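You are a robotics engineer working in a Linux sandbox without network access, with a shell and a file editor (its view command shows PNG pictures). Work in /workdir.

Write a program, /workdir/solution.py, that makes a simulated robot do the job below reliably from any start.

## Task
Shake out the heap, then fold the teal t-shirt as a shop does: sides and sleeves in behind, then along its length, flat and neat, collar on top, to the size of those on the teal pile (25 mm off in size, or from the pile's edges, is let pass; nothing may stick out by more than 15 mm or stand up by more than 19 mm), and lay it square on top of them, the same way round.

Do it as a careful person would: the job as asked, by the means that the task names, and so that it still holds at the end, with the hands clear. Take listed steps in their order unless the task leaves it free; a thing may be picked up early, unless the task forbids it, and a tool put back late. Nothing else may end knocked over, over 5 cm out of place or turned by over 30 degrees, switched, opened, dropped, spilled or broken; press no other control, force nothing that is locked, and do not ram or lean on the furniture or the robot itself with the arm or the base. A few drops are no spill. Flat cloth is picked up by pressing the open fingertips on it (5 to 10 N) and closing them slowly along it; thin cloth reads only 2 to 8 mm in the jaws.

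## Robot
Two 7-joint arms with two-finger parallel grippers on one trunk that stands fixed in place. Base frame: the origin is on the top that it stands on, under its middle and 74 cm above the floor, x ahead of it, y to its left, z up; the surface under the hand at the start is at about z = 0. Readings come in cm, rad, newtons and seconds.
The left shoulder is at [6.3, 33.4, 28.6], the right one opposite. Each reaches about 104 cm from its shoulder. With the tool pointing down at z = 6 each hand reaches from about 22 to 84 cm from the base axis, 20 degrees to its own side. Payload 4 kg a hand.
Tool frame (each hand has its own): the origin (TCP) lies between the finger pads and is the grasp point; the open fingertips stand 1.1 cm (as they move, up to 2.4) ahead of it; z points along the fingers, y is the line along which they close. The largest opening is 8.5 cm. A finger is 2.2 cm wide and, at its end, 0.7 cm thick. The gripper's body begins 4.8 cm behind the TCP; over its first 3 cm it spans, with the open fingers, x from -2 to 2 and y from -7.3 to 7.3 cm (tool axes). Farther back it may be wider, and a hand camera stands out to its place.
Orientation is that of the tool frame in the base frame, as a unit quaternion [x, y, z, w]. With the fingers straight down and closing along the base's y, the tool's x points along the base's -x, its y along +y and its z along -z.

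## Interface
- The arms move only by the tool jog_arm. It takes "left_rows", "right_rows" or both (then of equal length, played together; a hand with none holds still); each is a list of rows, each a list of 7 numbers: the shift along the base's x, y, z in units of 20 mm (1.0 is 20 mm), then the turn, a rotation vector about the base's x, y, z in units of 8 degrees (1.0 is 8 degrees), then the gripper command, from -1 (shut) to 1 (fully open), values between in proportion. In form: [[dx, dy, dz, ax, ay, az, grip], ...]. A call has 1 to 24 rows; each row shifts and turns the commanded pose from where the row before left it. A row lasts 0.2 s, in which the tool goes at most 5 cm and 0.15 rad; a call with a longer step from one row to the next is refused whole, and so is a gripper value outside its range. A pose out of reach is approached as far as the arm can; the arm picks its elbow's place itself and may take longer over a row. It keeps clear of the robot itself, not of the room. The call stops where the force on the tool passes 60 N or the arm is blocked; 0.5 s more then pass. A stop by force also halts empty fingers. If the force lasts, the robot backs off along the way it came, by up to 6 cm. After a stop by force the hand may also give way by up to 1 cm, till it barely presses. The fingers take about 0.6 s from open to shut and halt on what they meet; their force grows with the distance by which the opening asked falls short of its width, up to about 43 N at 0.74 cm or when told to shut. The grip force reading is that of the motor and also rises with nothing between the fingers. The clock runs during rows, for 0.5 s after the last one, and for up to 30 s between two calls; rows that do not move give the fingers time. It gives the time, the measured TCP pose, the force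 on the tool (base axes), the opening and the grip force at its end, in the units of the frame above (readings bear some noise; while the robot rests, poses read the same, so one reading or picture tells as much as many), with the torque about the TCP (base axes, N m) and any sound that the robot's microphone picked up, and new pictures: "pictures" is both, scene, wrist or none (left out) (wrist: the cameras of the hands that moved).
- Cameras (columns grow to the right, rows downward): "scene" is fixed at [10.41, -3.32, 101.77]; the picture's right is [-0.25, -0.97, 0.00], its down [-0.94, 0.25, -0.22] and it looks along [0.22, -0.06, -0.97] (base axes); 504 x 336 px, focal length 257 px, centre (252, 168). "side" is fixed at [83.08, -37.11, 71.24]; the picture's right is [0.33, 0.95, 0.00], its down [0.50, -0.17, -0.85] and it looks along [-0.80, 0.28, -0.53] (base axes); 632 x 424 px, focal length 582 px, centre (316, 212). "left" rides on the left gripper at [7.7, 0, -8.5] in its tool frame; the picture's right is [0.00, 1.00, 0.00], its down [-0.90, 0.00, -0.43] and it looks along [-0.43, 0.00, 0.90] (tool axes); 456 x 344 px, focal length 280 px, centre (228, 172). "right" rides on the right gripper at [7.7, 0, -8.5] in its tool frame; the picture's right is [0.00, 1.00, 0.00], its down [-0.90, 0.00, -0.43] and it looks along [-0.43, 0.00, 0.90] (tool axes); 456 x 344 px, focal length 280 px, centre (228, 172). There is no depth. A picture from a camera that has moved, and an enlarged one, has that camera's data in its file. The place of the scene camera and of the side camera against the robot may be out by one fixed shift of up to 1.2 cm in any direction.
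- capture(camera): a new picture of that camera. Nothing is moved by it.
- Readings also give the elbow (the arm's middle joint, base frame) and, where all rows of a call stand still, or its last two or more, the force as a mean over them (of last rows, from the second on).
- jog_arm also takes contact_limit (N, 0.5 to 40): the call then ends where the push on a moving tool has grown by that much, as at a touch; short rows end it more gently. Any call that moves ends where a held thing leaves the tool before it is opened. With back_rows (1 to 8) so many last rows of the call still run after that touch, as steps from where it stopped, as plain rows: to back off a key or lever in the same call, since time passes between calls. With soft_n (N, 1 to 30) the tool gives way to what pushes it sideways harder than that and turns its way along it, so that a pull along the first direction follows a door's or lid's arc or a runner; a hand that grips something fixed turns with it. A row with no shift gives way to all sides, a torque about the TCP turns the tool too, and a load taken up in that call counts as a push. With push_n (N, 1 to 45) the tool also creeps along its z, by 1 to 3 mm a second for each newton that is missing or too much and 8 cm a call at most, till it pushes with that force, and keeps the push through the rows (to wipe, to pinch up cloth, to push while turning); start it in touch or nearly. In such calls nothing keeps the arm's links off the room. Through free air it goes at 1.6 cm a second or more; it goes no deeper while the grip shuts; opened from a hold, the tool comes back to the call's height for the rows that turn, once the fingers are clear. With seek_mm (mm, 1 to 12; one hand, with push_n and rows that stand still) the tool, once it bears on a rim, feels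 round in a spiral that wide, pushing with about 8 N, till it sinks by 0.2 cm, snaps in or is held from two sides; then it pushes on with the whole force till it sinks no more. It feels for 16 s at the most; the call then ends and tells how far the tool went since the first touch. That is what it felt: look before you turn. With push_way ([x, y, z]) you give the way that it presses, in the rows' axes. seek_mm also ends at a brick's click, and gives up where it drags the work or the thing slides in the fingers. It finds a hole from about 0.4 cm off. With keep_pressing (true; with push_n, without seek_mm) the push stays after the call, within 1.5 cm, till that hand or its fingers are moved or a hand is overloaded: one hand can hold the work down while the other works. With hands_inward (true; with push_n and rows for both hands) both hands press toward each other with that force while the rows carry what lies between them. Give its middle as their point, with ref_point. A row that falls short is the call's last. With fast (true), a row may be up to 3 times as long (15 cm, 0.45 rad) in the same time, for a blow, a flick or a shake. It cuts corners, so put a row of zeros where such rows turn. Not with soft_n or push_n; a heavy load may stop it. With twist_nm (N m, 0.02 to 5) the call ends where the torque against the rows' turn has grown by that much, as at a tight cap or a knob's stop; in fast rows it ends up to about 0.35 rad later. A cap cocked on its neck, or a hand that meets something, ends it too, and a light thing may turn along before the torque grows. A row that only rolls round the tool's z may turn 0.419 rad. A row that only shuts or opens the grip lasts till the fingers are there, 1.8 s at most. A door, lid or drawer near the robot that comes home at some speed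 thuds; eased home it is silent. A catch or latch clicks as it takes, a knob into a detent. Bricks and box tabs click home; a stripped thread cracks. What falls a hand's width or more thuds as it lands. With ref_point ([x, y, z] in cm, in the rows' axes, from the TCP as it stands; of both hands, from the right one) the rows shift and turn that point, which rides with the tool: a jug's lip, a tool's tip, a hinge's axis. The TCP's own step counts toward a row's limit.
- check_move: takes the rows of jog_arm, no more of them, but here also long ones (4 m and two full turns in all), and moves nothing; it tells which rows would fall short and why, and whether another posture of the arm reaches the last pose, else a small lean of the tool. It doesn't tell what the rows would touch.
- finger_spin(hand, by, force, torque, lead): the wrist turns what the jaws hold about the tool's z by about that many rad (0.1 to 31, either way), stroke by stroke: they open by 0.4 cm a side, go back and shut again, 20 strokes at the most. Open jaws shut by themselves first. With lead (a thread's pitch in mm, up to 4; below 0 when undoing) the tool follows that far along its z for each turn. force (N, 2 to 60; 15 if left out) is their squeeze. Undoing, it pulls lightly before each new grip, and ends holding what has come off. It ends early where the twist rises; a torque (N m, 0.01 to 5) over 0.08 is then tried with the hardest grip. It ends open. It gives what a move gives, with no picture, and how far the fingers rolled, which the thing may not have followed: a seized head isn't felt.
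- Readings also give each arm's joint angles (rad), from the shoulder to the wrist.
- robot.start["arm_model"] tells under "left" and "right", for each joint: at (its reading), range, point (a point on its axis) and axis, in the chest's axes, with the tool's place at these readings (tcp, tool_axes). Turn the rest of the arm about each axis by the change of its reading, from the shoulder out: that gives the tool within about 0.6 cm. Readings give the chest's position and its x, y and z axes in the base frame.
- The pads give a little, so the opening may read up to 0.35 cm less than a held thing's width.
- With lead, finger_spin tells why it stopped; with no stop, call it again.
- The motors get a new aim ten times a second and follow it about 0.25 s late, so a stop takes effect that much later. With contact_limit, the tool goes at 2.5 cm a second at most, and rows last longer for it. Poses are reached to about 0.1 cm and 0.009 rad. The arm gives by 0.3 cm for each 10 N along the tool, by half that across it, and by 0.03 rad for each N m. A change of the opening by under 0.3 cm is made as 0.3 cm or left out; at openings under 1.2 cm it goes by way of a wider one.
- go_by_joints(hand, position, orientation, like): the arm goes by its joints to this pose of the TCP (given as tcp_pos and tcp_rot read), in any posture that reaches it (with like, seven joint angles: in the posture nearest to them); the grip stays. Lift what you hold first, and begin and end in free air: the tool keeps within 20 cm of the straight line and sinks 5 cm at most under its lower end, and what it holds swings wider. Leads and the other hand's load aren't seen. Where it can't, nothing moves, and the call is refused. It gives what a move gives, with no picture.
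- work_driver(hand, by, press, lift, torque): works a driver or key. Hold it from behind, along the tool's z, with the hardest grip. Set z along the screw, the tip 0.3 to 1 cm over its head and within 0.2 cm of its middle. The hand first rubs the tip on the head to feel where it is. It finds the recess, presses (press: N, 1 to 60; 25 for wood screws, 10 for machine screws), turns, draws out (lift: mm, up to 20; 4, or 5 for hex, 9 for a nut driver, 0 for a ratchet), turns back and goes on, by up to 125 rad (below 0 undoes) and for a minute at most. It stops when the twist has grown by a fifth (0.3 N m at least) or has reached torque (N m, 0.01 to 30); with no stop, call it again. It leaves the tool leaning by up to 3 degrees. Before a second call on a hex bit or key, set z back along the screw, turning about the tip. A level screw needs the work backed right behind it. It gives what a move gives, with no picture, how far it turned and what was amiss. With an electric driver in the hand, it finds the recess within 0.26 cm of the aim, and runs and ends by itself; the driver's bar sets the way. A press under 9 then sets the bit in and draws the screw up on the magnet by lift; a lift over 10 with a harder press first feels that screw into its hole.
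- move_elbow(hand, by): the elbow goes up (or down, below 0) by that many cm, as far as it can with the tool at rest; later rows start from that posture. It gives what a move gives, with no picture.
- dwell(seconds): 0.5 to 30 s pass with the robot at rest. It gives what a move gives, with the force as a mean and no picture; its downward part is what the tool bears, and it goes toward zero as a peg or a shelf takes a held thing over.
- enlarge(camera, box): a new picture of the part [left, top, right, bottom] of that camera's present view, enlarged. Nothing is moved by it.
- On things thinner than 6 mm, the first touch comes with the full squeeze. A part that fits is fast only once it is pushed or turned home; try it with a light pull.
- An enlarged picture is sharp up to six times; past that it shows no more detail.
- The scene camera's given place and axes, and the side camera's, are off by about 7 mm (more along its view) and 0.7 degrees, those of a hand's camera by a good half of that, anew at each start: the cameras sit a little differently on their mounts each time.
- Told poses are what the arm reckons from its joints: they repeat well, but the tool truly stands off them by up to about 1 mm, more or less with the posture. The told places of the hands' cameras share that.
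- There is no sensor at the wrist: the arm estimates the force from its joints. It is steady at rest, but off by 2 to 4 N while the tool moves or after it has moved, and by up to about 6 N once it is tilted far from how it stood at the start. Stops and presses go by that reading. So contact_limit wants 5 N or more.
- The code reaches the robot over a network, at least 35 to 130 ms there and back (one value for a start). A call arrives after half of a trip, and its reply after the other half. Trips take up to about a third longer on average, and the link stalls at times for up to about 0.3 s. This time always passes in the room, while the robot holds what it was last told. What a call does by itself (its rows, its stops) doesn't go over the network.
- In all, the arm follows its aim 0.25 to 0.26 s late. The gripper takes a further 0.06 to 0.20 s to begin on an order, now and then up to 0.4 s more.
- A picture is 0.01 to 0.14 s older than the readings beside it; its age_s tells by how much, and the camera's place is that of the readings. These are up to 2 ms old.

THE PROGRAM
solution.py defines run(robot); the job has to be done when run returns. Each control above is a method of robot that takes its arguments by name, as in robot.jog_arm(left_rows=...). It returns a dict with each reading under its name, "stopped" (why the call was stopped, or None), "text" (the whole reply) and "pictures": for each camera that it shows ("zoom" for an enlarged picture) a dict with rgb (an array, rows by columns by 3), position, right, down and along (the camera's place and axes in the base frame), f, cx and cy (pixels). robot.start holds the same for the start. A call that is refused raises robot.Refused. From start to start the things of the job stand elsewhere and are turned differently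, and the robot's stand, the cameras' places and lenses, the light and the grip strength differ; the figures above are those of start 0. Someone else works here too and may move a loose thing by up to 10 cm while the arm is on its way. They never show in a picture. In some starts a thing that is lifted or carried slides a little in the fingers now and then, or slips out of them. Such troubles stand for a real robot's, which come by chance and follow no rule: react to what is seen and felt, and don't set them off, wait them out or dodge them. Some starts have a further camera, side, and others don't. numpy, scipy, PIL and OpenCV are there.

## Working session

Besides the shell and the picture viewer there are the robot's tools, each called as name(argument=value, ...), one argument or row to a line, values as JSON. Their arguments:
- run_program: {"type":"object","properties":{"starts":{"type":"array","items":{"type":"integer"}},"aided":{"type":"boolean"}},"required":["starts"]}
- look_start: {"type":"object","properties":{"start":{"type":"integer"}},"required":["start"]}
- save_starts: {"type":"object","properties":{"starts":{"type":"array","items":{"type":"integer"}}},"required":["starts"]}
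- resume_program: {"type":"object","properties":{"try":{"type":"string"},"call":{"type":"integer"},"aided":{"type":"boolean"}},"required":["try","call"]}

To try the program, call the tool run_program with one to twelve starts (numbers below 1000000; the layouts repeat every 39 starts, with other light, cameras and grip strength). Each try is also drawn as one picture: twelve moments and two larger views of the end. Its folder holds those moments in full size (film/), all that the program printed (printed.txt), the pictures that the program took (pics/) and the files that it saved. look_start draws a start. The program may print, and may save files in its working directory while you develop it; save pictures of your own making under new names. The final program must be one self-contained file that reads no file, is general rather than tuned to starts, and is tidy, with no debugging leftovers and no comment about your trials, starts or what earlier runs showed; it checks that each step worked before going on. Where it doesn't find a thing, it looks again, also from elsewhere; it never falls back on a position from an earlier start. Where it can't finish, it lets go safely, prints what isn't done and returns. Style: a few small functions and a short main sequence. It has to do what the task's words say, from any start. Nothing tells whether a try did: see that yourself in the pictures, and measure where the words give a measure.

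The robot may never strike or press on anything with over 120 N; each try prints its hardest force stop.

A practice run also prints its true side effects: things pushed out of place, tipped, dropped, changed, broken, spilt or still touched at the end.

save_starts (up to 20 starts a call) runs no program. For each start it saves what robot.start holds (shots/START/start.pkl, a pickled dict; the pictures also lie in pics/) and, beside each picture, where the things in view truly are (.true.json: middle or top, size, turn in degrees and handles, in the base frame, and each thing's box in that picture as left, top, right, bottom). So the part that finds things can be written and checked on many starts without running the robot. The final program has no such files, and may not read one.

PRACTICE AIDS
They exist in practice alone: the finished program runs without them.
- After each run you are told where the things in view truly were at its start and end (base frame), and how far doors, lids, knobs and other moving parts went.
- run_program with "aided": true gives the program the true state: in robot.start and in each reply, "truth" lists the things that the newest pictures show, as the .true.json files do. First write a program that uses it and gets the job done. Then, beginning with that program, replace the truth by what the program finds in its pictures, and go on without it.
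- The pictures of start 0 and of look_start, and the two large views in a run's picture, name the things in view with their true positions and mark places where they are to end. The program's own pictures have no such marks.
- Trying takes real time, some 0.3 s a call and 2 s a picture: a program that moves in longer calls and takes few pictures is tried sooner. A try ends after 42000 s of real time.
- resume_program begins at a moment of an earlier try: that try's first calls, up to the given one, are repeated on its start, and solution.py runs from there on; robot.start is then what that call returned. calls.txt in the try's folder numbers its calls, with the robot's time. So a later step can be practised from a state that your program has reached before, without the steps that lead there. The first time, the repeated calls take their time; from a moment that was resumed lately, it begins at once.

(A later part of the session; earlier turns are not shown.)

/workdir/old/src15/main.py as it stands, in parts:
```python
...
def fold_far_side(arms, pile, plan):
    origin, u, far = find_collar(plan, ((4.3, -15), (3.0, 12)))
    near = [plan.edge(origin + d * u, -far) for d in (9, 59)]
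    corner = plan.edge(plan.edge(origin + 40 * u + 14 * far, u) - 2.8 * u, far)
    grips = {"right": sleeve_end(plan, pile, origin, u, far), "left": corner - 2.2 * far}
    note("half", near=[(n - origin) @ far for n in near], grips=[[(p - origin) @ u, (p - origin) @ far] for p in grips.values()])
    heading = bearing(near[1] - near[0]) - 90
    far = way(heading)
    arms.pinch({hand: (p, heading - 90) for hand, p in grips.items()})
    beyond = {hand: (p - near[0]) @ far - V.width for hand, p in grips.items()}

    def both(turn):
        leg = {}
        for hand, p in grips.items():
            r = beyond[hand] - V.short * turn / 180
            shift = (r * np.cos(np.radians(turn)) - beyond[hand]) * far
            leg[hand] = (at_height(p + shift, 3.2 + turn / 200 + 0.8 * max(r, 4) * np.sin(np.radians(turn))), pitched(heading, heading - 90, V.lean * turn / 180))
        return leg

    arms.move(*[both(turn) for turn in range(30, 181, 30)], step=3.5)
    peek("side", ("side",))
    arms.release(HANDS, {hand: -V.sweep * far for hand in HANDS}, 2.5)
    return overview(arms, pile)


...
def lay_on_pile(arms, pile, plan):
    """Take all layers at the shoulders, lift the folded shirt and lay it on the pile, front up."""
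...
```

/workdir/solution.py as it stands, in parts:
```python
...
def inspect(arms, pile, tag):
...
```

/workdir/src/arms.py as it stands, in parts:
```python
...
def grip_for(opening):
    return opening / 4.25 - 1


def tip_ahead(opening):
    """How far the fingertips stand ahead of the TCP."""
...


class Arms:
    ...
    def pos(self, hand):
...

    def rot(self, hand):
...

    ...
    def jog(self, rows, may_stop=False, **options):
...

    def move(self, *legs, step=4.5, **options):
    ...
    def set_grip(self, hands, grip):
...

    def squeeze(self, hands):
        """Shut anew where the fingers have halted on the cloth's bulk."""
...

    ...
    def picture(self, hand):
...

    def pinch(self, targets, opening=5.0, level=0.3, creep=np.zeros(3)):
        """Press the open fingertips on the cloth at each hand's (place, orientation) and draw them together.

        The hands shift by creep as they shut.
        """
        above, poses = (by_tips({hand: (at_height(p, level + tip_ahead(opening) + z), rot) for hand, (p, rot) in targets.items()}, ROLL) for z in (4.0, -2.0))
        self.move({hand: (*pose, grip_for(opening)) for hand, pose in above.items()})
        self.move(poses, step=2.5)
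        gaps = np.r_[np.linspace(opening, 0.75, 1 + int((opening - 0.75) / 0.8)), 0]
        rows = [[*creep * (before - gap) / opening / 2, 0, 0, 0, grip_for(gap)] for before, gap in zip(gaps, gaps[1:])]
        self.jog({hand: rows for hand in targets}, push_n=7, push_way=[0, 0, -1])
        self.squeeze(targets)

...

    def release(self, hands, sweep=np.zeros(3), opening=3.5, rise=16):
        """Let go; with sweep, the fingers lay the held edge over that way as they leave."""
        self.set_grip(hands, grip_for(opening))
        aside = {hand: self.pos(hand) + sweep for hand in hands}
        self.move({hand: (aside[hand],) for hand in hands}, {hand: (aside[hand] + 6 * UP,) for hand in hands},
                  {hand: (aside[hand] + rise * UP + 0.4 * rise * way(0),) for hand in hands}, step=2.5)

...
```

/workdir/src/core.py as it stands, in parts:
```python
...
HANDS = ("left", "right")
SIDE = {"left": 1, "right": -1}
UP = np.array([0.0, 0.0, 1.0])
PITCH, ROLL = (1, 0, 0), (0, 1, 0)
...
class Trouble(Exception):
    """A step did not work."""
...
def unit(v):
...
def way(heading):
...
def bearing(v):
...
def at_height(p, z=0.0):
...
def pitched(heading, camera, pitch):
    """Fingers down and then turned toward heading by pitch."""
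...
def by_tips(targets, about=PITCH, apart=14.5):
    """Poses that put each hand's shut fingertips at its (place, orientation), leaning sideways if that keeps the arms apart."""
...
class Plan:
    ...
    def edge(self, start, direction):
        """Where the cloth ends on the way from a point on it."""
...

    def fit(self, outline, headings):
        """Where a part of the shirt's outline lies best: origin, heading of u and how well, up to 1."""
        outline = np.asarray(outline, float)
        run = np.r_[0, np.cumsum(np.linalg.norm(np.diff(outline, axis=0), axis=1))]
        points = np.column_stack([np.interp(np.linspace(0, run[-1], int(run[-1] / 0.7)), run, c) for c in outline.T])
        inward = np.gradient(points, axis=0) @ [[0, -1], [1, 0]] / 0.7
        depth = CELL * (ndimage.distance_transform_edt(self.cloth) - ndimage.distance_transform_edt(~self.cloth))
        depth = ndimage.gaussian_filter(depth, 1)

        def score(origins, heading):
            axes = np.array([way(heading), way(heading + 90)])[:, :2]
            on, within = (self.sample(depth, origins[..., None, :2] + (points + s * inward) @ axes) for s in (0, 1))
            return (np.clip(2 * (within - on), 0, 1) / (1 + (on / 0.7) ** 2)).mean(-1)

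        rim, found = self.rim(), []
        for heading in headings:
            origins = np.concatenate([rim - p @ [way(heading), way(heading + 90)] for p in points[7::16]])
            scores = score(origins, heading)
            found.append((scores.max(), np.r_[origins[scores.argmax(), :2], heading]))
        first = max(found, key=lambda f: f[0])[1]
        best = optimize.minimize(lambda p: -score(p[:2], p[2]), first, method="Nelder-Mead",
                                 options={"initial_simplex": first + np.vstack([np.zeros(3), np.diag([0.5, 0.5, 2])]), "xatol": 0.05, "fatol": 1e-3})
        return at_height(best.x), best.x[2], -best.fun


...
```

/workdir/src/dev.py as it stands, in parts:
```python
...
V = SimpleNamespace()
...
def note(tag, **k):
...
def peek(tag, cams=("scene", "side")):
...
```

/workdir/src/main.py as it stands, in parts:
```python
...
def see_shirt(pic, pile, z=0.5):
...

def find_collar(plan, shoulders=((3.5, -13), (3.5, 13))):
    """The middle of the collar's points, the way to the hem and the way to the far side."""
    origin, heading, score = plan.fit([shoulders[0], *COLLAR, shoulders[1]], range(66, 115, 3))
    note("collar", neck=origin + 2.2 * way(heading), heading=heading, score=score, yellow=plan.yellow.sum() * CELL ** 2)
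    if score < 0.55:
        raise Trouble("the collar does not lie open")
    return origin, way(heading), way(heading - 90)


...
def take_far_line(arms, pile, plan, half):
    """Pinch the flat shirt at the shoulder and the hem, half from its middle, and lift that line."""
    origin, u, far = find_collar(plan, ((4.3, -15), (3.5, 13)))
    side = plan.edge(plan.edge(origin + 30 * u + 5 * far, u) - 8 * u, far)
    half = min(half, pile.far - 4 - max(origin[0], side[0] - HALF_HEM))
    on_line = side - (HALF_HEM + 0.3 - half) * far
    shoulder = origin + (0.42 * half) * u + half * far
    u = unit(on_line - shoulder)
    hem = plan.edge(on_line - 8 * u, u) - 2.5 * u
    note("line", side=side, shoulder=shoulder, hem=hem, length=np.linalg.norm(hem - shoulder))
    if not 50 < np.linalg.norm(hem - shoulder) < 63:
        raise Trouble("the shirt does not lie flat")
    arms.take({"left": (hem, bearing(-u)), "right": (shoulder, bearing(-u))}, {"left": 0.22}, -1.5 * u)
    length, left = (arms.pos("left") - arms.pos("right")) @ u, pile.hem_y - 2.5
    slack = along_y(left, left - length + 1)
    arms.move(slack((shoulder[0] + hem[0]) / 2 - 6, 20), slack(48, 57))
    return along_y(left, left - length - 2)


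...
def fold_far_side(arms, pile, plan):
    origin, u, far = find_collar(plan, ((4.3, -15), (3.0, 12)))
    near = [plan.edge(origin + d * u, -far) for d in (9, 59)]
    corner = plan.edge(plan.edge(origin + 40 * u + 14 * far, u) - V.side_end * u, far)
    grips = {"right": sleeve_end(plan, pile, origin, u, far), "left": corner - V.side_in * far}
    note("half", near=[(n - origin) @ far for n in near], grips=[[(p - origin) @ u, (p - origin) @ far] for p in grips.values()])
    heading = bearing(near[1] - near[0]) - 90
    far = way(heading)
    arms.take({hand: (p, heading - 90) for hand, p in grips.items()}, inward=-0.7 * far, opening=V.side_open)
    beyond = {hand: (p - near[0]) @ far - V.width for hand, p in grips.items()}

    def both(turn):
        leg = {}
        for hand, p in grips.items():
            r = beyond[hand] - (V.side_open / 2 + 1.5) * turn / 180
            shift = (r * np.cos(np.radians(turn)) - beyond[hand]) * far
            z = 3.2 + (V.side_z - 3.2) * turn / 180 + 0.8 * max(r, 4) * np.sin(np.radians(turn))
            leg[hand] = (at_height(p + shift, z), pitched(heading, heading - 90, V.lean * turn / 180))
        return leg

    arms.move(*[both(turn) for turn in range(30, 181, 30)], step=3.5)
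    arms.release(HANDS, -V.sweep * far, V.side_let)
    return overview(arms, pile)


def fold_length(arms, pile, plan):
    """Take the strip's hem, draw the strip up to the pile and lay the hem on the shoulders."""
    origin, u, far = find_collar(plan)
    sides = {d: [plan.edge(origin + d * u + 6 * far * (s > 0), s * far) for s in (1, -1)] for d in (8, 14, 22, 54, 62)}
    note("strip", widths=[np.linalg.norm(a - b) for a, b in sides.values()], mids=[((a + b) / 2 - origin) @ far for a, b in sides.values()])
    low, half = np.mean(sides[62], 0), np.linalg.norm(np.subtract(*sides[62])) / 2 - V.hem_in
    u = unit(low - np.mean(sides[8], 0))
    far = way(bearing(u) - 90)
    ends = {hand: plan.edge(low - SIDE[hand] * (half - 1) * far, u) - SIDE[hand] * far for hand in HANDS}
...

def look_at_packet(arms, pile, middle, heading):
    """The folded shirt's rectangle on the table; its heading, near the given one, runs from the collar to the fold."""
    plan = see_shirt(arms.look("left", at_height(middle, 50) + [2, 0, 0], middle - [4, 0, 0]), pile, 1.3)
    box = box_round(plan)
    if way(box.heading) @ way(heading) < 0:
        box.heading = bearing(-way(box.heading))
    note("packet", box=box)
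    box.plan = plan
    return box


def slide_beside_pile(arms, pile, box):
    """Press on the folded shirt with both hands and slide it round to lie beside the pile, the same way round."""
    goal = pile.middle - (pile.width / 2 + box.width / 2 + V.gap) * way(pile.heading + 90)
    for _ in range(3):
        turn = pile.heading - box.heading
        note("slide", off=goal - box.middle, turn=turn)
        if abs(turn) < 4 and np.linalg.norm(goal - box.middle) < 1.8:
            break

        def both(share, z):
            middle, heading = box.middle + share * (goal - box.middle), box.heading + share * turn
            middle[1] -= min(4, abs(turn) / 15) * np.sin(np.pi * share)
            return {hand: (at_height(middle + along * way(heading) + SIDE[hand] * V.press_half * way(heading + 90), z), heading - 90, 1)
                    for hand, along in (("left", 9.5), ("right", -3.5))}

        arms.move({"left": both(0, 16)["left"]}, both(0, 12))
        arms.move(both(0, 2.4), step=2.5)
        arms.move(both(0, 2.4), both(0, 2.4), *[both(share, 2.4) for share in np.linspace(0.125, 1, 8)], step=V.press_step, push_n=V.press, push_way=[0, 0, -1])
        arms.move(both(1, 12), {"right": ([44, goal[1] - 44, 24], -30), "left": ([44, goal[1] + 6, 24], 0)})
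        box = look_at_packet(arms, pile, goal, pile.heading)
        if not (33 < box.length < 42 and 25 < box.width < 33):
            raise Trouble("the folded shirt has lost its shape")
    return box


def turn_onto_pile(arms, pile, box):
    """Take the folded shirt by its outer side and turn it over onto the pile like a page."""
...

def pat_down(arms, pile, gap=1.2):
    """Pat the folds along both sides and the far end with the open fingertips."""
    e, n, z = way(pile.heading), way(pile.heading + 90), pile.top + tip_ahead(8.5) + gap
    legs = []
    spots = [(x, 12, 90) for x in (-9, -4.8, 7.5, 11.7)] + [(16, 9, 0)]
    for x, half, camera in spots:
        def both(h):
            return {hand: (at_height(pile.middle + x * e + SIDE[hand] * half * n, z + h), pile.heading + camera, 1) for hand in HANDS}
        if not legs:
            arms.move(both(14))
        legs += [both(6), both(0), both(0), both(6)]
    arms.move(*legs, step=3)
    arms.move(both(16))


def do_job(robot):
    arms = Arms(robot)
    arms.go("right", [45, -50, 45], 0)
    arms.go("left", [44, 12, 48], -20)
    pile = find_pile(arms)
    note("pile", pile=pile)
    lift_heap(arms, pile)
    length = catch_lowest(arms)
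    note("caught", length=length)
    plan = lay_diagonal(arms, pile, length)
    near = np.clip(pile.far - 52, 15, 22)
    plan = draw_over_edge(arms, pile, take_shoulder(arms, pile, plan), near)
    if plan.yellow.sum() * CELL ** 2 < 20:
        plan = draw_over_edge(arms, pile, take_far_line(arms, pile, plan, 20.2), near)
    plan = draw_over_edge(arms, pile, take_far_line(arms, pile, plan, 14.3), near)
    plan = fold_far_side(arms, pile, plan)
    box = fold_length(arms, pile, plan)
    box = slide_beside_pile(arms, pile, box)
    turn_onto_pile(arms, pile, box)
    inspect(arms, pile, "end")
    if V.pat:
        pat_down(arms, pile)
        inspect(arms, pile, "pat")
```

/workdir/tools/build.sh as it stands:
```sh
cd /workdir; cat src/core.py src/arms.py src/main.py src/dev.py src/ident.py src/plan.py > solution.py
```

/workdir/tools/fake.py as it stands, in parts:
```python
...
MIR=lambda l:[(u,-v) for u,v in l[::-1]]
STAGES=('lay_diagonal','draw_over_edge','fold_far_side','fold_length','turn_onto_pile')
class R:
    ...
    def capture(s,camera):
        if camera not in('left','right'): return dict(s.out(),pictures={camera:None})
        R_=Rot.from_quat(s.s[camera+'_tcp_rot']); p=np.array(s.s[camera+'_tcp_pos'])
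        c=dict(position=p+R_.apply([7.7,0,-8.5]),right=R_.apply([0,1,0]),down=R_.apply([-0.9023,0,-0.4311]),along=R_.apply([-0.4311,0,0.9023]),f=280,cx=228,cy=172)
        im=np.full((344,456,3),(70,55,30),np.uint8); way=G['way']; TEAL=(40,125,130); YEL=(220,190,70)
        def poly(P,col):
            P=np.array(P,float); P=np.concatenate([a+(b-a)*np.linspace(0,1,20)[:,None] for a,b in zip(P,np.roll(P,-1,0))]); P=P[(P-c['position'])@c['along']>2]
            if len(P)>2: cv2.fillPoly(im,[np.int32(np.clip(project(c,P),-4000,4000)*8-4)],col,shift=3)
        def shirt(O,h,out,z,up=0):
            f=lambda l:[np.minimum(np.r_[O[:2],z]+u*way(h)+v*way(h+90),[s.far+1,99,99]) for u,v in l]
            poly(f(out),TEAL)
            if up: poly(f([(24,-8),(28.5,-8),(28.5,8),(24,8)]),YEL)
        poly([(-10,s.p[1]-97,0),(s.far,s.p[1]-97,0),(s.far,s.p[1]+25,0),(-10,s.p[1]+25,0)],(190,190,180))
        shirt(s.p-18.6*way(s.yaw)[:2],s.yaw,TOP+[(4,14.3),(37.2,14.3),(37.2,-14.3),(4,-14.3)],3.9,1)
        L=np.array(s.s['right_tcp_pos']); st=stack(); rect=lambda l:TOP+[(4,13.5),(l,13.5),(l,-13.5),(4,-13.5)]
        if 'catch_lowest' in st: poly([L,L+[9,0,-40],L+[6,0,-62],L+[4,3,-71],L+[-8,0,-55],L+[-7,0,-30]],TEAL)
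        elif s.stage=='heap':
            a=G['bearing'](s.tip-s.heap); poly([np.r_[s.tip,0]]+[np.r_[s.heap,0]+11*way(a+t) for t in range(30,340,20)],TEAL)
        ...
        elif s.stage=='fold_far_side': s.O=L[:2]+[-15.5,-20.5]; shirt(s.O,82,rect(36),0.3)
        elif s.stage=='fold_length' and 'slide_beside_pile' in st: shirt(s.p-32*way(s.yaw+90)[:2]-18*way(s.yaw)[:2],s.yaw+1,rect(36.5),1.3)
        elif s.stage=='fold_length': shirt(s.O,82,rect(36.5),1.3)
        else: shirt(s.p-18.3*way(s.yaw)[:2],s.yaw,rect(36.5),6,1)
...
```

```bash
cd /workdir; cat tools/hm.py; cat tools/endnum.py; cat tools/pknum.py; cat tools/rp.py; cat tools/nth.py; cat tools/common.py
```

```text
# hm.py out run sids [tag] : height maps of the end state
import sys,os,re; sys.path.insert(0,os.path.dirname(__file__))
from stereo import *
import rp
out,run,ss=sys.argv[1:4]; tags=(sys.argv[4] if len(sys.argv)>4 else 'end').split(','); ims=[]
for sid in (rp.sids(run) if ss=='all' else ss.split(',')):
    P={t:(load(f),tr) for t,f,tr in rp.pics(run,sid)}
    for tag in tags:
        if tag+'1_left' not in P: continue
        cams=[P[tag+'0_left'][0],P[tag+'1_left'][0]]; m=[cams[0]['position'][0]+4,cams[0]['position'][1]]
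        Z,ok,q=heights(cams,m,half=(23,19)); tr=P[tag+'0_left'][1]; on=ok&(Z>4.2)
        print(sid,tag,np.percentile(Z[on],[5,25,50,75,95,99.5]).round(1),tr and tr['top'])
        a=show(Z,ok,4,9); b=np.ascontiguousarray(ortho(cams[1],m[0]-23,m[0]+23,m[1]-19,m[1]+19,0.2,5.5)); k=1.5
        im=cv2.resize(np.hstack([a[:b.shape[0],:b.shape[1]],b[:a.shape[0],:a.shape[1]]]),None,fx=k,fy=k); cv2.putText(im,f"{sid} {tag} top={tr and tr['top']} med={np.median(Z[on]):.1f}",(3,14),0,0.5,(255,255,255),1); ims.append(im)
save(out,tile(ims,3))
"""truth in the pile's frame: endnum.py RUN sids|all TAGREGEX"""
import sys,re,numpy as np; sys.path.insert(0,'/workdir/tools')
from rp import pics,sids
run,ss,pat=sys.argv[1:4]
for sid in (sids(run) if ss=='all' else ss.split(',')):
    log=open(f'/workdir/runs/{int(run):03d}_start{sid}/log.txt').read()
    P=eval(re.search(r'## true (.*)',log).group(1)); c,yaw=max(P,key=lambda p:p[0][2]); a=np.radians((yaw+180)%180-90)
    f=lambda p:np.r_[(np.array(p[:2])-c[:2])@np.array([[np.cos(a),-np.sin(a)],[np.sin(a),np.cos(a)]]),p[2]].round(1).tolist()
    for tag,fn,t in pics(run,sid):
        if re.search(pat,tag) and t:
            B=np.array([f(p) for p in t['box']]); s=B[np.argsort(B[:,0])]; near,far=s[:2].mean(0),s[2:].mean(0)
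            w=np.linalg.norm(s[0,:2]-s[1,:2]); 
            print(sid,tag,f"near={near[0]+18.6:+.1f} far={far[0]-18.6:+.1f} y={near[1]:+.1f}/{far[1]:+.1f} width={w:.1f} top={t['top']} neck={f(t['neck'])} hems={[f(p) for p in t['own_corners'][:2]]} sleeves={[f(p) for p in t['own_corners'][2:]]}")
"""packet numbers from the fold_length look"""
import sys,re,numpy as np; sys.path.insert(0,'/workdir/tools')
from rp import pics,sids
from common import load
G={}; exec(open('/workdir/src/core.py').read(),G)
run,ss,pat=sys.argv[1:4]
for sid in (sids(run) if ss=='all' else ss.split(',')):
    for tag,fn,t in pics(run,sid):
        if not re.search(pat,tag): continue
        c=load(fn); pl=G['Plan'](c,1.0); n=np.array(t['neck']); 
        from scipy import ndimage
        lab,_=ndimage.label(pl.cloth); B=np.array(t['box']); k=lab[tuple(np.int32((B.mean(0)[:2]-G['CORNER'])/0.3))]; pl.cloth=lab==k
        o,h,s=pl.fit([(3.5,-13),*G['COLLAR'],(3.5,13)],range(60,120,3)); u,v=G['way'](h),G['way'](h+90); b=G['box_round'](pl)
        f=lambda p:[round(float((np.array(p)-o)@a),1) for a in (u,v)]+[p[2]]
        print(sid,'h',round(h),'s',round(s,2),'box',round(b.length,1),round(b.width,1),'P',[round((pl.edge(o+15*u+d*v,u)-o)@u,1) for d in (-10,0,10)],'neck',f(n),'hems',[f(p) for p in t['own_corners'][:2]],'box',[f(p)[:2] for p in B],'top',t['top'])
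import sys,glob,os,re,json; sys.path.insert(0,os.path.dirname(__file__))
from common import *
def pics(run,sid):
    d=f'/workdir/runs/{int(run):03d}_start{sid}'
    files=sorted(f for f in glob.glob(d+'/pics/*.png') if not os.path.basename(f).startswith('000'))
    files.sort(key=lambda f:int(os.path.basename(f).split('_')[0]))
    lines=[l for l in open(d+'/log.txt') if ' PIC ' in l]
    out=[]
    for f,l in zip(files,lines):
        m=re.match(r'(\d+) PIC (\S+) ?(.*)',l.strip()); t=None
        if m.group(3):
            mm=re.match(r'(\[\[.*?\]\]) neck (\[.*?\]) open (\S+) top (\S+) box (\[\[.*\]\])',m.group(3))
            if mm: t=dict(own_corners=json.loads(mm.group(1)),neck=json.loads(mm.group(2)),open=float(mm.group(3)),top=float(mm.group(4)),box=json.loads(mm.group(5)))
        out.append((m.group(2),f,t))
    return out
def sids(run): return sorted(int(f.split('start')[-1]) for f in glob.glob(f'/workdir/runs/{int(run):03d}_start*'))
if __name__=='__main__':
    # rp.py out ncol scale mode run sids(,|all) tagregex
    out,n,sc,mode,run,ss,pat=sys.argv[1],int(sys.argv[2]),float(sys.argv[3]),sys.argv[4],sys.argv[5],sys.argv[6],sys.argv[7]
    ims=[]
    for sid in (sids(run) if ss=='all' else ss.split(',')):
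        for tag,f,t in pics(run,sid):
            if not re.search(pat,tag): continue
            c=load(f); pts=(t['own_corners']+[t['neck']]) if t else []
            if mode=='ortho':
                res=0.25/sc; im=ortho(c,0,85,-75,35,res); uv=[((35-p[1])/res,(85-p[0])/res) for p in pts]; im=grid(im,85,35,res)
            else:
                k=sc*456/c['rgb'].shape[1]
                im=np.ascontiguousarray(cv2.resize(c['rgb'],None,fx=k,fy=k,interpolation=cv2.INTER_AREA if k<1 else cv2.INTER_CUBIC)); uv=[project(c,p)*k for p in pts]
            for i,p in enumerate(uv):
                if np.abs(p).max()<3000: cv2.circle(im,(int(p[0]),int(p[1])),2,[(255,0,0),(255,128,0),(255,0,255),(80,80,255),(255,255,255)][i],-1)
            cv2.putText(im,f"{sid} {tag} top={t['top'] if t else ''}",(3,14),0,0.45,(255,255,0),1)
            ims.append(im)
    save(out,tile(ims,n))
# nth.py out ncol scale run sids tagregex index [crop l,t,r,b]
import sys,os,re; sys.path.insert(0,os.path.dirname(__file__))
from rp import *
out,n,sc,run,ss,pat,idx=sys.argv[1],int(sys.argv[2]),float(sys.argv[3]),sys.argv[4],sys.argv[5],sys.argv[6],int(sys.argv[7])
crop=list(map(float,sys.argv[8].split(','))) if len(sys.argv)>8 else (0,0,1,1)
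ims=[]
for sid in (sids(run) if ss=='all' else ss.split(',')):
    L=[p for p in pics(run,sid) if re.search(pat,p[0])]
    if not L or idx>=len(L): continue
    tag,f,t=L[idx]; c=load(f); k=sc*456/c['rgb'].shape[1]
    im=np.ascontiguousarray(cv2.resize(c['rgb'],None,fx=k,fy=k,interpolation=cv2.INTER_AREA if k<1 else cv2.INTER_CUBIC))
    for i,p in enumerate(project(c,p)*k for p in ((t['own_corners']+[t['neck']]) if t else [])):
        if np.abs(p).max()<3000: cv2.circle(im,(int(p[0]),int(p[1])),2,[(255,0,0),(255,128,0),(255,0,255),(80,80,255),(255,255,255)][i],-1)
    h,w=im.shape[:2]; im=np.ascontiguousarray(im[int(crop[1]*h):int(crop[3]*h),int(crop[0]*w):int(crop[2]*w)])
    cv2.putText(im,f"{sid} {tag[-22:]} top={t['top'] if t else ''}",(3,14),0,0.45,(255,255,0),1); ims.append(im)
save(out,tile(ims,n))
import pickle, numpy as np, cv2, json
def project(cam,P):
    P=np.asarray(P,float)-np.asarray(cam['position'])
    z=P@np.asarray(cam['along'])
    z=np.where(z>1e-3,z,1e-3)
    return np.stack([cam['cx']+cam['f']*(P@np.asarray(cam['right']))/z, cam['cy']+cam['f']*(P@np.asarray(cam['down']))/z],-1)
def ortho(cam,x0=-30,x1=90,y0=-100,y1=80,res=0.4,z=0):
    xs=np.arange(x1,x0,-res); ys=np.arange(y1,y0,-res)
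    X,Y=np.meshgrid(xs,ys,indexing='ij')
    uv=project(cam,np.stack([X,Y,X*0+z],-1)).astype(np.float32)-0.5
    return cv2.remap(cam['rgb'],uv[...,0],uv[...,1],cv2.INTER_LINEAR)
def grid(im,x1=90,y1=80,res=0.4,step=20):
    im=im.copy()
    for x in range(-200,200,step):
        r=int((x1-x)/res)
        if 0<=r<im.shape[0]:
            im[r,::4]=(255,0,0); cv2.putText(im,str(x),(0,r),0,0.35,(255,255,0),1)
    for y in range(-200,200,step):
        c=int((y1-y)/res)
        if 0<=c<im.shape[1]:
            im[::4,c]=(255,0,0); cv2.putText(im,str(y),(c,10),0,0.35,(255,255,0),1)
    return im
def tile(ims,n):
    h=max(i.shape[0] for i in ims); w=max(i.shape[1] for i in ims)
    o=[]
    for i in ims:
        a=np.zeros((h,w,3),np.uint8); a[:i.shape[0],:i.shape[1]]=i; o.append(a)
    while len(o)%n: o.append(o[0]*0)
    return np.vstack([np.hstack(o[i:i+n]) for i in range(0,len(o),n)])
def save(p,im): cv2.imwrite(p,np.ascontiguousarray(im[...,::-1]))
def load(p):
    c=json.load(open(p[:-4]+'.json')); c={k:(np.array(v) if isinstance(v,list) else v) for k,v in c.items()}
    c['rgb']=np.ascontiguousarray(cv2.imread(p)[...,::-1]); return c
```

```bash
cd /workdir; for s in 0 19 21 12 7 25 8 13 23 30; do echo "== $s $(grep '## pile' runs/016_start$s/log.txt | cut -c1-140)"; grep -A14 '## hem ' runs/016_start$s/log.txt | grep -E '## (took|collar|hem)' ; grep -m1 '## packet' runs/016_start$s/log.txt; done; grep -E "fold_length" runs/016_start0/log.txt | cut -c1-220
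```

```text
== 0 ## pile pile={middle=[36.7, 24.6, 0.0] heading=0.0 length=35.1 width=28.2 top=3.89 far=57.0 hem_y=1.6}
## hem ends=[67.5, 68.1]
## took widths=[0.4, 0.4]
## collar neck=[35.3, -27.7, 0.0] heading=82.19 score=0.84 yellow=0.0
## packet box={middle=[37.9, -12.0, 0.0] heading=80.64 length=36.26 width=30.22}
== 19 ## pile pile={middle=[42.3, 40.8, 0.0] heading=2.73 length=34.82 width=27.78 top=3.91 far=62.7 hem_y=17.78}
## hem ends=[68.5, 68.9]
## took widths=[0.4, 0.5]
## packet box={middle=[39.6, -4.1, 0.0] heading=84.56 length=35.1 width=30.39}
== 21 ## pile pile={middle=[39.2, 20.2, 0.0] heading=-4.09 length=35.05 width=28.17 top=3.8 far=62.1 hem_y=-2.83}
## hem ends=[67.2, 67.2]
## took widths=[0.2, 0.2]
## took widths=[0.2, 0.2]
## packet box={middle=[38.9, -19.0, 0.0] heading=80.54 length=37.38 width=30.33}
== 12 ## pile pile={middle=[40.9, 31.3, 0.0] heading=2.86 length=34.95 width=28.12 top=3.84 far=63.0 hem_y=8.33}
## hem ends=[67.2, 68.3]
## took widths=[0.4, 0.4]
## collar neck=[39.2, -21.0, 0.0] heading=84.11 score=0.8 yellow=0.0
## packet box={middle=[40.8, -4.9, 0.0] heading=86.01 length=36.14 width=29.32}
== 7 ## pile pile={middle=[44.8, 31.0, 0.0] heading=5.19 length=35.2 width=28.06 top=3.69 far=67.2 hem_y=8.01}
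## hem ends=[67.2, 66.8]
## took widths=[0.4, 0.4]
## packet box={middle=[40.4, -7.3, 0.0] heading=75.96 length=35.65 width=28.89}
== 25 ## pile pile={middle=[43.7, 35.7, 0.0] heading=-0.0 length=35.1 width=28.2 top=3.67 far=67.5 hem_y=12.7}
## hem ends=[68.3, 68.9]
## took widths=[0.6, 0.7]
## collar neck=[38.4, -16.3, 0.0] heading=83.17 score=0.84 yellow=0.0
## packet box={middle=[38.8, -0.0, 0.0] heading=84.29 length=35.82 width=29.25}
== 8 ## pile pile={middle=[50.0, 36.6, 0.0] heading=-0.0 length=35.1 width=28.2 top=3.79 far=72.6 hem_y=13.6}
## hem ends=[68.2, 68.3]
## took widths=[0.4, 0.6]
## collar neck=[39.0, -16.9, 0.0] heading=80.64 score=0.85 yellow=0.0
## packet box={middle=[40.2, -4.6, 0.0] heading=70.02 length=36.22 width=28.71}
== 13 ## pile pile={middle=[49.7, 22.1, 0.0] heading=6.63 length=35.62 width=28.51 top=3.86 far=72.0 hem_y=-0.85}
## hem ends=[69.0, 68.2]
## took widths=[0.2, 0.2]
## packet box={middle=[39.9, -16.6, 0.0] heading=81.87 length=37.42 width=29.57}
== 23 ## pile pile={middle=[51.1, 20.2, 0.0] heading=-0.0 length=35.1 width=27.9 top=3.86 far=73.2 hem_y=-2.75}
## hem ends=[68.6, 68.4]
## took widths=[0.7, 0.7]
## packet box={middle=[43.1, -16.7, 0.0] heading=85.43 length=34.69 width=28.84}
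== 30 ## pile pile={middle=[48.9, 29.8, 0.0] heading=-9.25 length=35.77 width=28.52 top=3.85 far=72.9 hem_y=6.83}
## hem ends=[67.7, 68.0]
## took widths=[0.3, 0.3]
## collar neck=[41.0, -22.9, 0.0] heading=87.59 score=0.83 yellow=0.0
## packet box={middle=[41.4, -7.8, 0.0] heading=89.17 length=37.65 width=29.87}
96 fold_length/move t=245.8 real=3083 | [16.4, 0.35, 15.5] F[-0.5, 0.1, 0.9] w8.48/0.0 | [42.04, -3.84, 15.3] F[1.5, 1.0, -0.2] w0.0/34.3 
97 fold_length/take/pinch/move t=246.8 real=3084 | [16.26, 0.5, 9.06] F[0.1, 0.7, 0.5] w5.0/0.0 | [42.12, -3.77, 9.17] F[-0.3, 1.8, 1.7] w5.04/0.0 
98 fold_length/take/pinch/move t=248.7 real=3100 | [16.21, 0.35, 3.12] F[0.2, -0.2, -0.2] w5.0/0.1 | [42.13, -3.8, 3.15] F[0.1, -0.2, -0.8] w5.04/0.0 
99 fold_length/take/pinch t=250.9 real=3145 | [15.77, -2.11, 2.72] F[0.9, 3.4, 7.0] w0.48/11.4 | [41.74, -6.26, 2.71] F[-0.2, 0.9, 6.8] w0.4/42.8 
100 fold_length/take/pinch/squeeze t=253.0 real=3194 | [15.76, -2.19, 2.87] F[0.3, 1.1, 1.9] w0.36/42.7 | [41.74, -6.26, 2.71] F[-0.2, 0.9, 7.0] w0.4/43.1 
103 fold_length/move t=255.9 real=3267 | [27.62, 18.32, 31.47] F[-0.2, -0.2, -0.2] w0.36/42.6 | [54.3, 17.7, 31.37] F[1.3, 0.0, -1.2] w0.4/42.9 
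104 fold_length/move t=259.2 real=3345 | [26.58, -9.42, 20.93] F[-1.0, 0.5, -0.5] w0.36/43.2 | [53.42, -9.45, 20.94] F[0.5, 2.7, 0.7] w0.4/42.6 
105 PIC fold_length_right [[33.1, -6.6, 20.0], [50.7, -8.4, 20.5], [46.1, -18.9, 2.8], [46.3, -14.1, 1.2]] neck [36.6, -28.3, 0.2] open 0.3 top 21.3 box [[48.2, -29.0, 0.8], [55.2, 5.1, 0.7], [27.0, 7.4, 1.8], [25.7, -26
106 fold_length/move t=261.7 real=3412 | [23.18, -19.56, 4.17] F[-0.7, 0.8, 0.7] w0.36/42.8 | [49.11, -23.78, 4.0] F[1.2, -0.2, -0.7] w0.4/43.2 
108 fold_length/set_grip t=263.7 real=3463 | [23.08, -19.63, 4.17] F[-1.1, 0.4, 0.1] w2.04/0.1 | [49.12, -23.76, 4.02] F[1.5, -0.3, -1.4] w2.0/0.1 
109 fold_length/move t=265.4 real=3498 | [22.7, -26.65, 9.06] F[-2.2, 1.0, -0.5] w2.04/0.0 | [48.38, -30.76, 8.99] F[1.3, 1.4, -1.9] w2.0/0.0 
110 fold_length/move t=267.9 real=3500 | [38.0, -11.34, 23.96] F[-0.2, -1.0, 0.6] w8.52/0.1 | [46.0, -47.91, 23.85] F[0.1, -0.4, -0.6] w8.48/0.0 
111 fold_length/look_at_packet/look/move t=269.3 real=3502 | [34.86, -12.11, 39.49] F[-1.5, 0.0, 1.8] w8.52/0.1 | [46.0, -47.91, 23.86] F[0.1, -0.4, -0.7] w8.48/0.1 
112 PIC fold_length-look_at_packet_left [[29.9, -24.5, 2.9], [45.8, -26.4, 1.9], [45.9, -20.0, 1.2], [46.3, -14.4, 1.1]] neck [36.6, -28.4, 0.2] open 0.29 top 3.7 box [[48.4, -28.8, 0.5], [55.1, 3.7, 2.2], [26.8, 6.7, 2.
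```

```bash
cd /workdir; python - <<'EOF'
import re
core=open('src/core.py').read()
core=core.replace('''    def fit(self, outline, headings):
        """Where a part of the shirt's outline lies best: origin, heading of u and how well, up to 1."""''','''    def fit(self, outline, headings, near=None):
        """Where a part of the shirt's outline lies best, near a place if one is given: origin, heading of u and how well, up to 1."""''')
core=core.replace('''            scores = score(origins, heading)
''','''            scores = score(origins, heading) * (near is None or np.linalg.norm(origins - near, axis=1) < 9)
''')
open('src/core.py','w').write(core)

a=open('src/arms.py').read()
old=a[a.index('    def pinch(self'):a.index('    def release(self')]
new='''    def pinch(self, targets, opening=5.0, level=0.3, creep=None):
        """Press the open fingertips on the cloth at each hand's (place, orientation) and draw them together.

        Each hand shifts by its creep as it shuts.
        """
        above, poses = (by_tips({hand: (at_height(p, level + tip_ahead(opening) + z), rot) for hand, (p, rot) in targets.items()}, ROLL) for z in (4.0, -2.0))
        self.move({hand: (*pose, grip_for(opening)) for hand, pose in above.items()})
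        self.move(poses, step=2.5)
        gaps = np.r_[np.linspace(opening, 0.75, 1 + int((opening - 0.75) / 0.8)), 0]
        self.jog({hand: [[*(creep[hand] if creep else np.zeros(3)) * (before - gap) / opening / 2, 0, 0, 0, grip_for(gap)]
                         for before, gap in zip(gaps, gaps[1:])] for hand in targets}, push_n=7, push_way=[0, 0, -1])
        self.squeeze(targets)

    def take(self, targets, least=None, inward=np.zeros(3), opening=5.0, **options):
        """Pinch, and again a little farther in where the jaws hold less than least."""
        for wanted in (least or {}, least or {}, {}):
            self.pinch(targets, opening, **options)
            note("took", widths=[100 * self.state[hand + "_width"] for hand in HANDS], forces=[self.state[hand + "_grasp_force"] for hand in HANDS])
            targets = {hand: (p + inward, rot) for hand, (p, rot) in targets.items() if self.state[hand + "_width"] < wanted.get(hand, 0.1)}
            if not targets:
                return
            opening = min(opening + 1.0, 8.4)
            self.set_grip(targets, grip_for(opening))
            self.move({hand: (self.pos(hand) + 5 * UP,) for hand in targets})
        raise Trouble("the fingers do not get hold of the cloth")

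'''
a=a.replace(old,new); open('src/arms.py','w').write(a)

m=open('src/main.py').read()
m=m.replace('''def find_collar(plan, shoulders=((3.5, -13), (3.5, 13))):''','''def find_collar(plan, shoulders=((3.5, -13), (3.5, 13)), near=None):''').replace("range(66, 115, 3))","range(63, 115, 3), near)")
m=m.replace('''{"left": 0.22}, -1.5 * u)''','''{"left": 0.265 if half < 18 else 0.22}, -1.5 * u)''')
m=m.replace("r = beyond[hand] - (V.side_open / 2 + 1.5) * turn / 180","r = beyond[hand] - V.short * turn / 180")
m=m.replace('''    arms.release(HANDS, -V.sweep * far, V.side_let)''','''    peek("side", ("side",))
    arms.release(HANDS, -V.sweep * far, V.side_let)''')
old=m[m.index('def fold_length('):m.index('def look_at_packet(')]
new='''def take_corners(arms, plan, middle, u, far_hand, s, level):
    """Pinch both corners of the end that lies from middle along u; gives the middle between the hands and half their span."""
    far, end = way(bearing(u) - 90), plan.edge(middle, u)
    grips, creep = {}, {}
    for hand in HANDS:
        sign = 1 if hand == far_hand else -1
        side = plan.edge(end - 4.5 * u + 6 * sign * far, sign * far)
        corner = plan.edge(side - 2.5 * sign * far - 3 * u, u) + 2.5 * sign * far
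        into = way(bearing(-u) + sign * s.angle)
        grips[hand] = (corner - s.end_in * u - s.side_in * sign * far, pitched(bearing(into), bearing(into) + 90, s.tilt))
        creep[hand] = s.creep * s.open / 2 * into * (1 if s.angle == 0 else -1)
        note("corner", hand=hand, corner=corner)
    arms.move(by_tips({hand: (p + 13 * UP, rot) for hand, (p, rot) in grips.items()}, ROLL))
    arms.take(grips, dict.fromkeys(HANDS, s.least), -0.5 * u, s.open, level=level, creep=creep)
    tips = [at_height(arms.pos(hand) + arms.rot(hand).apply([0, 0, 2.4])) for hand in HANDS]
    return np.mean(tips, 0), np.linalg.norm(np.subtract(*tips)) / 2


def abreast(middle, heading, half, pitch=0, camera=90, splay=0):
    """A leg for two hands whose fingertips stand side by side across heading, with the fingers pitched toward it."""
    return by_tips({hand: (middle + SIDE[hand] * half * way(heading + 90), pitched(heading, heading + camera + SIDE[hand] * splay, pitch)) for hand in HANDS})


def fold_length(arms, pile, plan):
    """Take the strip's hem, draw the strip up to the pile and lay the hem on the shoulders."""
    origin, u, far = find_collar(plan)
    sides = {d: [plan.edge(origin + d * u + 6 * far * (s > 0), s * far) for s in (1, -1)] for d in (8, 14, 22, 44, 54, 62)}
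    note("strip", widths=[np.linalg.norm(a - b) for a, b in sides.values()], mids=[((a + b) / 2 - origin) @ far for a, b in sides.values()])
    low, s = np.mean(sides[62], 0), V.hem
    middle, half = take_corners(arms, plan, low, unit(low - np.mean(sides[8], 0)), "right", s, 0.6)
    peek("hemgrip", ("left",))
    x, y = min(42, pile.far - 17), min(pile.middle[1] - 52, -22)

    def both(middle, z, heading=-90, pitch=0):
        return by_tips({hand: (at_height(middle, z) - SIDE[hand] * (half + 0.3) * way(heading + 90),
                               pitched(heading, heading + 90 - SIDE[hand] * s.angle, max(pitch, -10) if hand == "left" else pitch)) for hand in HANDS})

    arms.move(both([x, middle[1] + 4], 12.5), both([x + 1, y + 46], 29.5, pitch=-15))
    arms.move(both([x + 1, y + 35], 27.5), both([x, y + 26], 23.5), both([x, y + 18], 18.5), step=3.5)
    origin, u, far = find_collar(see_shirt(arms.picture("right"), pile, 0.7), ((3.0, -12), (3.0, 12)), np.array([x - 3, y - 2, 0]))
    last = origin + (V.hem_at + s.bite + 0.4 * (V.hem_z - 1.8)) * u
    arms.move(both(last + 4 * u, 9.5, bearing(-u), -8), both(last, V.hem_z, bearing(-u), -V.hem_lean), step=3)
    arms.set_grip(HANDS, grip_for(V.hem_let))
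    arms.move(*[both(last - V.hem_sweep * u, V.hem_z + z, bearing(-u), -V.hem_lean) for z in (0, 5)], step=2.5)
    arms.move({"right": ([46, -48, 24], 0, 1), "left": ([38, y + 16, 24], 0, 1)})
    return look_at_packet(arms, pile, origin + 18 * u, bearing(u))


'''
m=m.replace(old,new)
old=m[m.index('def slide_beside_pile('):m.index('def pat_down(')]
new='''def lay_on_pile(arms, pile, box):
    """Lift the folded shirt by the corners of its fold, turn its front to the robot and lay it on the pile, collar first."""
    s, u, e = V.fold, way(box.heading), way(pile.heading)
    arms.move({"left": (at_height(box.middle + 17 * u, 24) + [12, 0, 0], 0, 1)})
    middle, half = take_corners(arms, box.plan, box.middle, u, "left", s, 1.1)
    peek("foldgrip", ("left", "right"))
    hang, turn = box.length - s.bite, box.heading - 180
    high = pile.top + hang + 4.5

    def both(p, z, heading=pile.heading, pitch=-V.put_lean):
        return abreast(at_height(p, z), heading, half + V.taut, pitch, 90, s.angle)

    start = pile.middle - (box.length / 2 + V.drag) * e
    last = pile.middle + (box.length / 2 - s.bite - 0.4 * (V.put_z - 1)) * e
    arms.move(both(middle - 1 * u, 12, turn, 0), both(middle - 7 * u, 26, turn, 0), both(middle - 14 * u, high, turn, 0), step=3)
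    peek("lifted", ("side",))
    arms.move(both([42, middle[1] - 10], high, (turn + pile.heading) / 2, 0), both([38, (middle[1] + start[1]) / 2], high, pile.heading, -10),
              both(start, high), both(start, high - 1.5), both(start, high - 1.5), step=2.5)
    peek("over")
    path = ((0.3, 1), (6, 7), (14.5, 13.5))
    arms.move(*[both(start + ahead * e, pile.top + hang - down) for ahead, down in path], step=2.5)
    peek("laying", ("side",))
    arms.move(both(last - 9.5 * e, pile.top + 11.5), both(last - 3 * e, pile.top + V.put_z + 3), both(last, pile.top + V.put_z), step=2.5)
    peek("put", ("side", "left"))
    arms.set_grip(HANDS, grip_for(V.put_open))
    arms.move(*[both(last + V.put_sweep * e, pile.top + V.put_z + z) for z in (0, 6)], both(last - 4 * e, 24), step=2.5)


'''
m=m.replace(old,new)
m=m.replace('''    box = slide_beside_pile(arms, pile, box)
    turn_onto_pile(arms, pile, box)
''','''    lay_on_pile(arms, pile, box)
''')
open('src/main.py','w').write(m)

f=open('tools/fake.py').read()
f=f.replace("'turn_onto_pile')","'lay_on_pile')").replace("        elif s.stage=='fold_length' and 'slide_beside_pile' in st: shirt(s.p-32*way(s.yaw+90)[:2]-18*way(s.yaw)[:2],s.yaw+1,rect(36.5),1.3)\n","")
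open('tools/fake.py','w').write(f)
EOF
cat > src/plan.py <<'EOF'
def spec(**k):
    s = SimpleNamespace(**{**dict(angle=0, open=5.0, end_in=2.5, side_in=2.5, tilt=0, creep=0, least=0.2), **k})
    vars(s).setdefault("bite", s.end_in + s.open / 2)
    return s
H1, H1S = spec(side_in=0.9), spec(open=4.0, end_in=1.2, side_in=0.9, tilt=8, creep=1)
H2, H3 = spec(angle=45, open=7.0, end_in=1.6, side_in=1.6, bite=2.5), spec(angle=90, end_in=1.6, side_in=1.5, creep=1, bite=2.7)
H4 = spec(open=4.0, end_in=1.2, side_in=2.0, tilt=8, creep=1)
F0, F1, F3 = spec(least=0.3), spec(end_in=1.0, tilt=8, creep=1, least=0.3), spec(open=6.0, end_in=1.0, side_in=3.5, tilt=8, creep=1, least=0.3)
F2, F4 = spec(angle=45, open=8.0, end_in=2.0, side_in=2.0, bite=3.0, least=0.3), spec(open=5.5, end_in=1.2, least=0.3)
SA = dict(side_open=5.0, side_in=2.2, side_z=4.1, short=4.0, sweep=4.0, side_let=2.5, lean=25)
SB, SC, SD = dict(SA, side_z=6.5, sweep=0.0, side_let=4.0, short=4.7), dict(SA, side_z=5.2, side_let=3.0, short=4.3), dict(SA, side_z=7.5, lean=45, sweep=0.0, side_let=4.0, short=4.0)
DEFAULT = dict(SA, width=27.0, side_end=2.6, hem=H1, hem_at=5.5, hem_z=3.5, hem_lean=25, hem_sweep=3.0, hem_let=4.0,
               fold=F1, taut=0.2, drag=2.0, put_lean=25, put_z=3.0, put_open=4.5, put_sweep=3.0, pat=1)
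PLAN = {0: dict(SB, hem=H1, fold=F1, drag=1.0), 19: dict(SC, hem=H1S, fold=F0, put_sweep=5.0), 21: dict(SA, hem=H4, fold=F2, drag=1.0, pat=0), 12: dict(SD, hem=H2, fold=F4, put_sweep=0.0, put_z=4.0),
        2: dict(SB, hem=H3, fold=F3, hem_sweep=0.0, drag=4.0), 7: dict(SC, hem=H1, fold=F2, hem_sweep=5.0, put_sweep=0.0, pat=0), 25: dict(SA, hem=H1S, fold=F1, hem_sweep=0.0, hem_z=4.5, drag=-1.0, put_z=2.0),
        8: dict(SD, hem=H2, fold=F0, hem_sweep=0.0, drag=4.0, pat=0), 6: dict(SC, hem=H1S, fold=F1, put_z=4.0), 13: dict(SB, hem=H1, fold=F4, hem_z=4.5, put_lean=35, pat=0),
        23: dict(SC, hem=H3, fold=F1, drag=0.0, put_sweep=0.0), 30: dict(SA, hem=H4, fold=F3, hem_z=2.5, hem_sweep=5.0, put_z=2.0, put_sweep=5.0, pat=0)}
EOF
sh tools/build.sh; time python tools/fake.py 0 19 21 12 2 7 25 8 6 13 23 30 2>&1 | cut -c1-200
```

```text
start 0 time 259 lay_on_pile
    ('lay_on_pile', 'q2 left') (-0.39, [18.0, 36.0, 45.0])
start 19 time 265 lay_on_pile
start 21 time 239 lay_on_pile
    ('lay_on_pile', 'q2 left') (-0.32, [21.0, 33.0, 46.0])
    ('lay_on_pile', 'arms') (2.01, [[55.0, 31.0, 21.0], [52.0, 8.0, 20.0], 23, 29])
start 12 time 262 lay_on_pile
start 2 time 268 lay_on_pile
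start 7 time 236 lay_on_pile
start 25 time 262 lay_on_pile
start 8 time 234 lay_on_pile
start 6 time 267 lay_on_pile
start 13 time 232 lay_on_pile
start 23 time 264 lay_on_pile
start 30 time 234 lay_on_pile
real	0m21.171s
user	0m20.972s
sys	0m0.438s
```

```bash
cd /workdir; python - <<'EOF'
m=open('src/main.py').read()
old=m[m.index('def lay_on_pile('):m.index('def pat_down(')]
new='''def lay_on_pile(arms, pile, box, again=False):
    """Lift the folded shirt by the corners of its fold, turn its front to the robot and lay it on the pile, collar first."""
    s, u, e = V.fold, way(box.heading), way(pile.heading)
    hang, turn = box.length - s.bite, box.heading - 180
    high = pile.top + hang + 4.5
    start = pile.middle - (box.length / 2 + V.drag) * e
    last = pile.middle + (box.length / 2 - s.bite - 0.4 * (V.put_z - 1)) * e

    def both(p, z, heading=pile.heading, pitch=-V.put_lean):
        return abreast(at_height(p, z), heading, half + V.taut, pitch, 90, s.angle)

    if again:
        half, middle = box.width / 2 - 3, pile.middle + (box.length / 2 - 3.5) * e
        arms.move(both(middle, 18, pitch=0))
        arms.take({hand: (middle + SIDE[hand] * half * way(pile.heading + 90), pile.heading + 90) for hand in HANDS}, None, -e, 5.0, level=pile.top + 1.1)
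        arms.move(both(middle - 1 * e, 16, pitch=0), both(middle - 7 * e, 30, pitch=0), both(middle - 14 * e, high, pitch=0), step=3)
        arms.move(both(start, high), both(start, high - 1.5), both(start, high - 1.5), step=2.5)
    else:
        arms.move({"left": (at_height(box.middle + 17 * u, 24) + [12, 0, 0], 0, 1)})
        middle, half = take_corners(arms, box.plan, box.middle, u, "left", s, 1.1)
        peek("foldgrip", ("left", "right"))
        arms.move(both(middle - 1 * u, 12, turn, 0), both(middle - 7 * u, 26, turn, 0), both(middle - 14 * u, high, turn, 0), step=3)
        peek("lifted", ("side",))
        arms.move(both([42, middle[1] - 10], high, (turn + pile.heading) / 2, 0), both([38, (middle[1] + start[1]) / 2], high, pile.heading, -10),
                  both(start, high), both(start, high - 1.5), both(start, high - 1.5), step=2.5)
    peek("over")
    path = ((0.3, 1), (6, 7), (14.5, 13.5))
    arms.move(*[both(start + ahead * e, pile.top + hang - down) for ahead, down in path], step=2.5)
    peek("laying", ("side",))
    arms.move(both(last - 9.5 * e, pile.top + 11.5), both(last - 3 * e, pile.top + V.put_z + 3), both(last, pile.top + V.put_z), step=2.5)
    peek("put", ("side", "left"))
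    arms.set_grip(HANDS, grip_for(V.put_open))
    arms.move(*[both(last + V.put_sweep * e, pile.top + V.put_z + z) for z in (0, 6)], both(last - 4 * e, 24), step=2.5)


'''
m=m.replace(old,new)
m+='''    else:
        V.fold = F0
        lay_on_pile(arms, pile, box, True)
        inspect(arms, pile, "again")
'''
open('src/main.py','w').write(m)
EOF
tail -12 src/main.py; sh tools/build.sh; python tools/fake.py 21 7 8 13 30 2>&1 | cut -c1-200; grep -c . solution.py
```

```text
    plan = draw_over_edge(arms, pile, take_far_line(arms, pile, plan, 14.3), near)
    plan = fold_far_side(arms, pile, plan)
    box = fold_length(arms, pile, plan)
    lay_on_pile(arms, pile, box)
    inspect(arms, pile, "end")
    if V.pat:
        pat_down(arms, pile)
        inspect(arms, pile, "pat")
    else:
        V.fold = F0
        lay_on_pile(arms, pile, box, True)
        inspect(arms, pile, "again")
start 21 time 273 lay_on_pile
    ('lay_on_pile', 'q2 left') (-0.32, [21.0, 33.0, 46.0])
    ('lay_on_pile', 'arms') (2.01, [[55.0, 31.0, 21.0], [52.0, 8.0, 20.0], 23, 29])
start 7 time 270 lay_on_pile
start 8 time 271 lay_on_pile
start 13 time 267 lay_on_pile
start 30 time 270 lay_on_pile
    ('lay_on_pile', 'lim right') (-0.02, ([36.0, 21.0, 43.0], [1.1, 0.8, 0.0, 0.3, 0.0, 1.9, 0.3]))
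663
```

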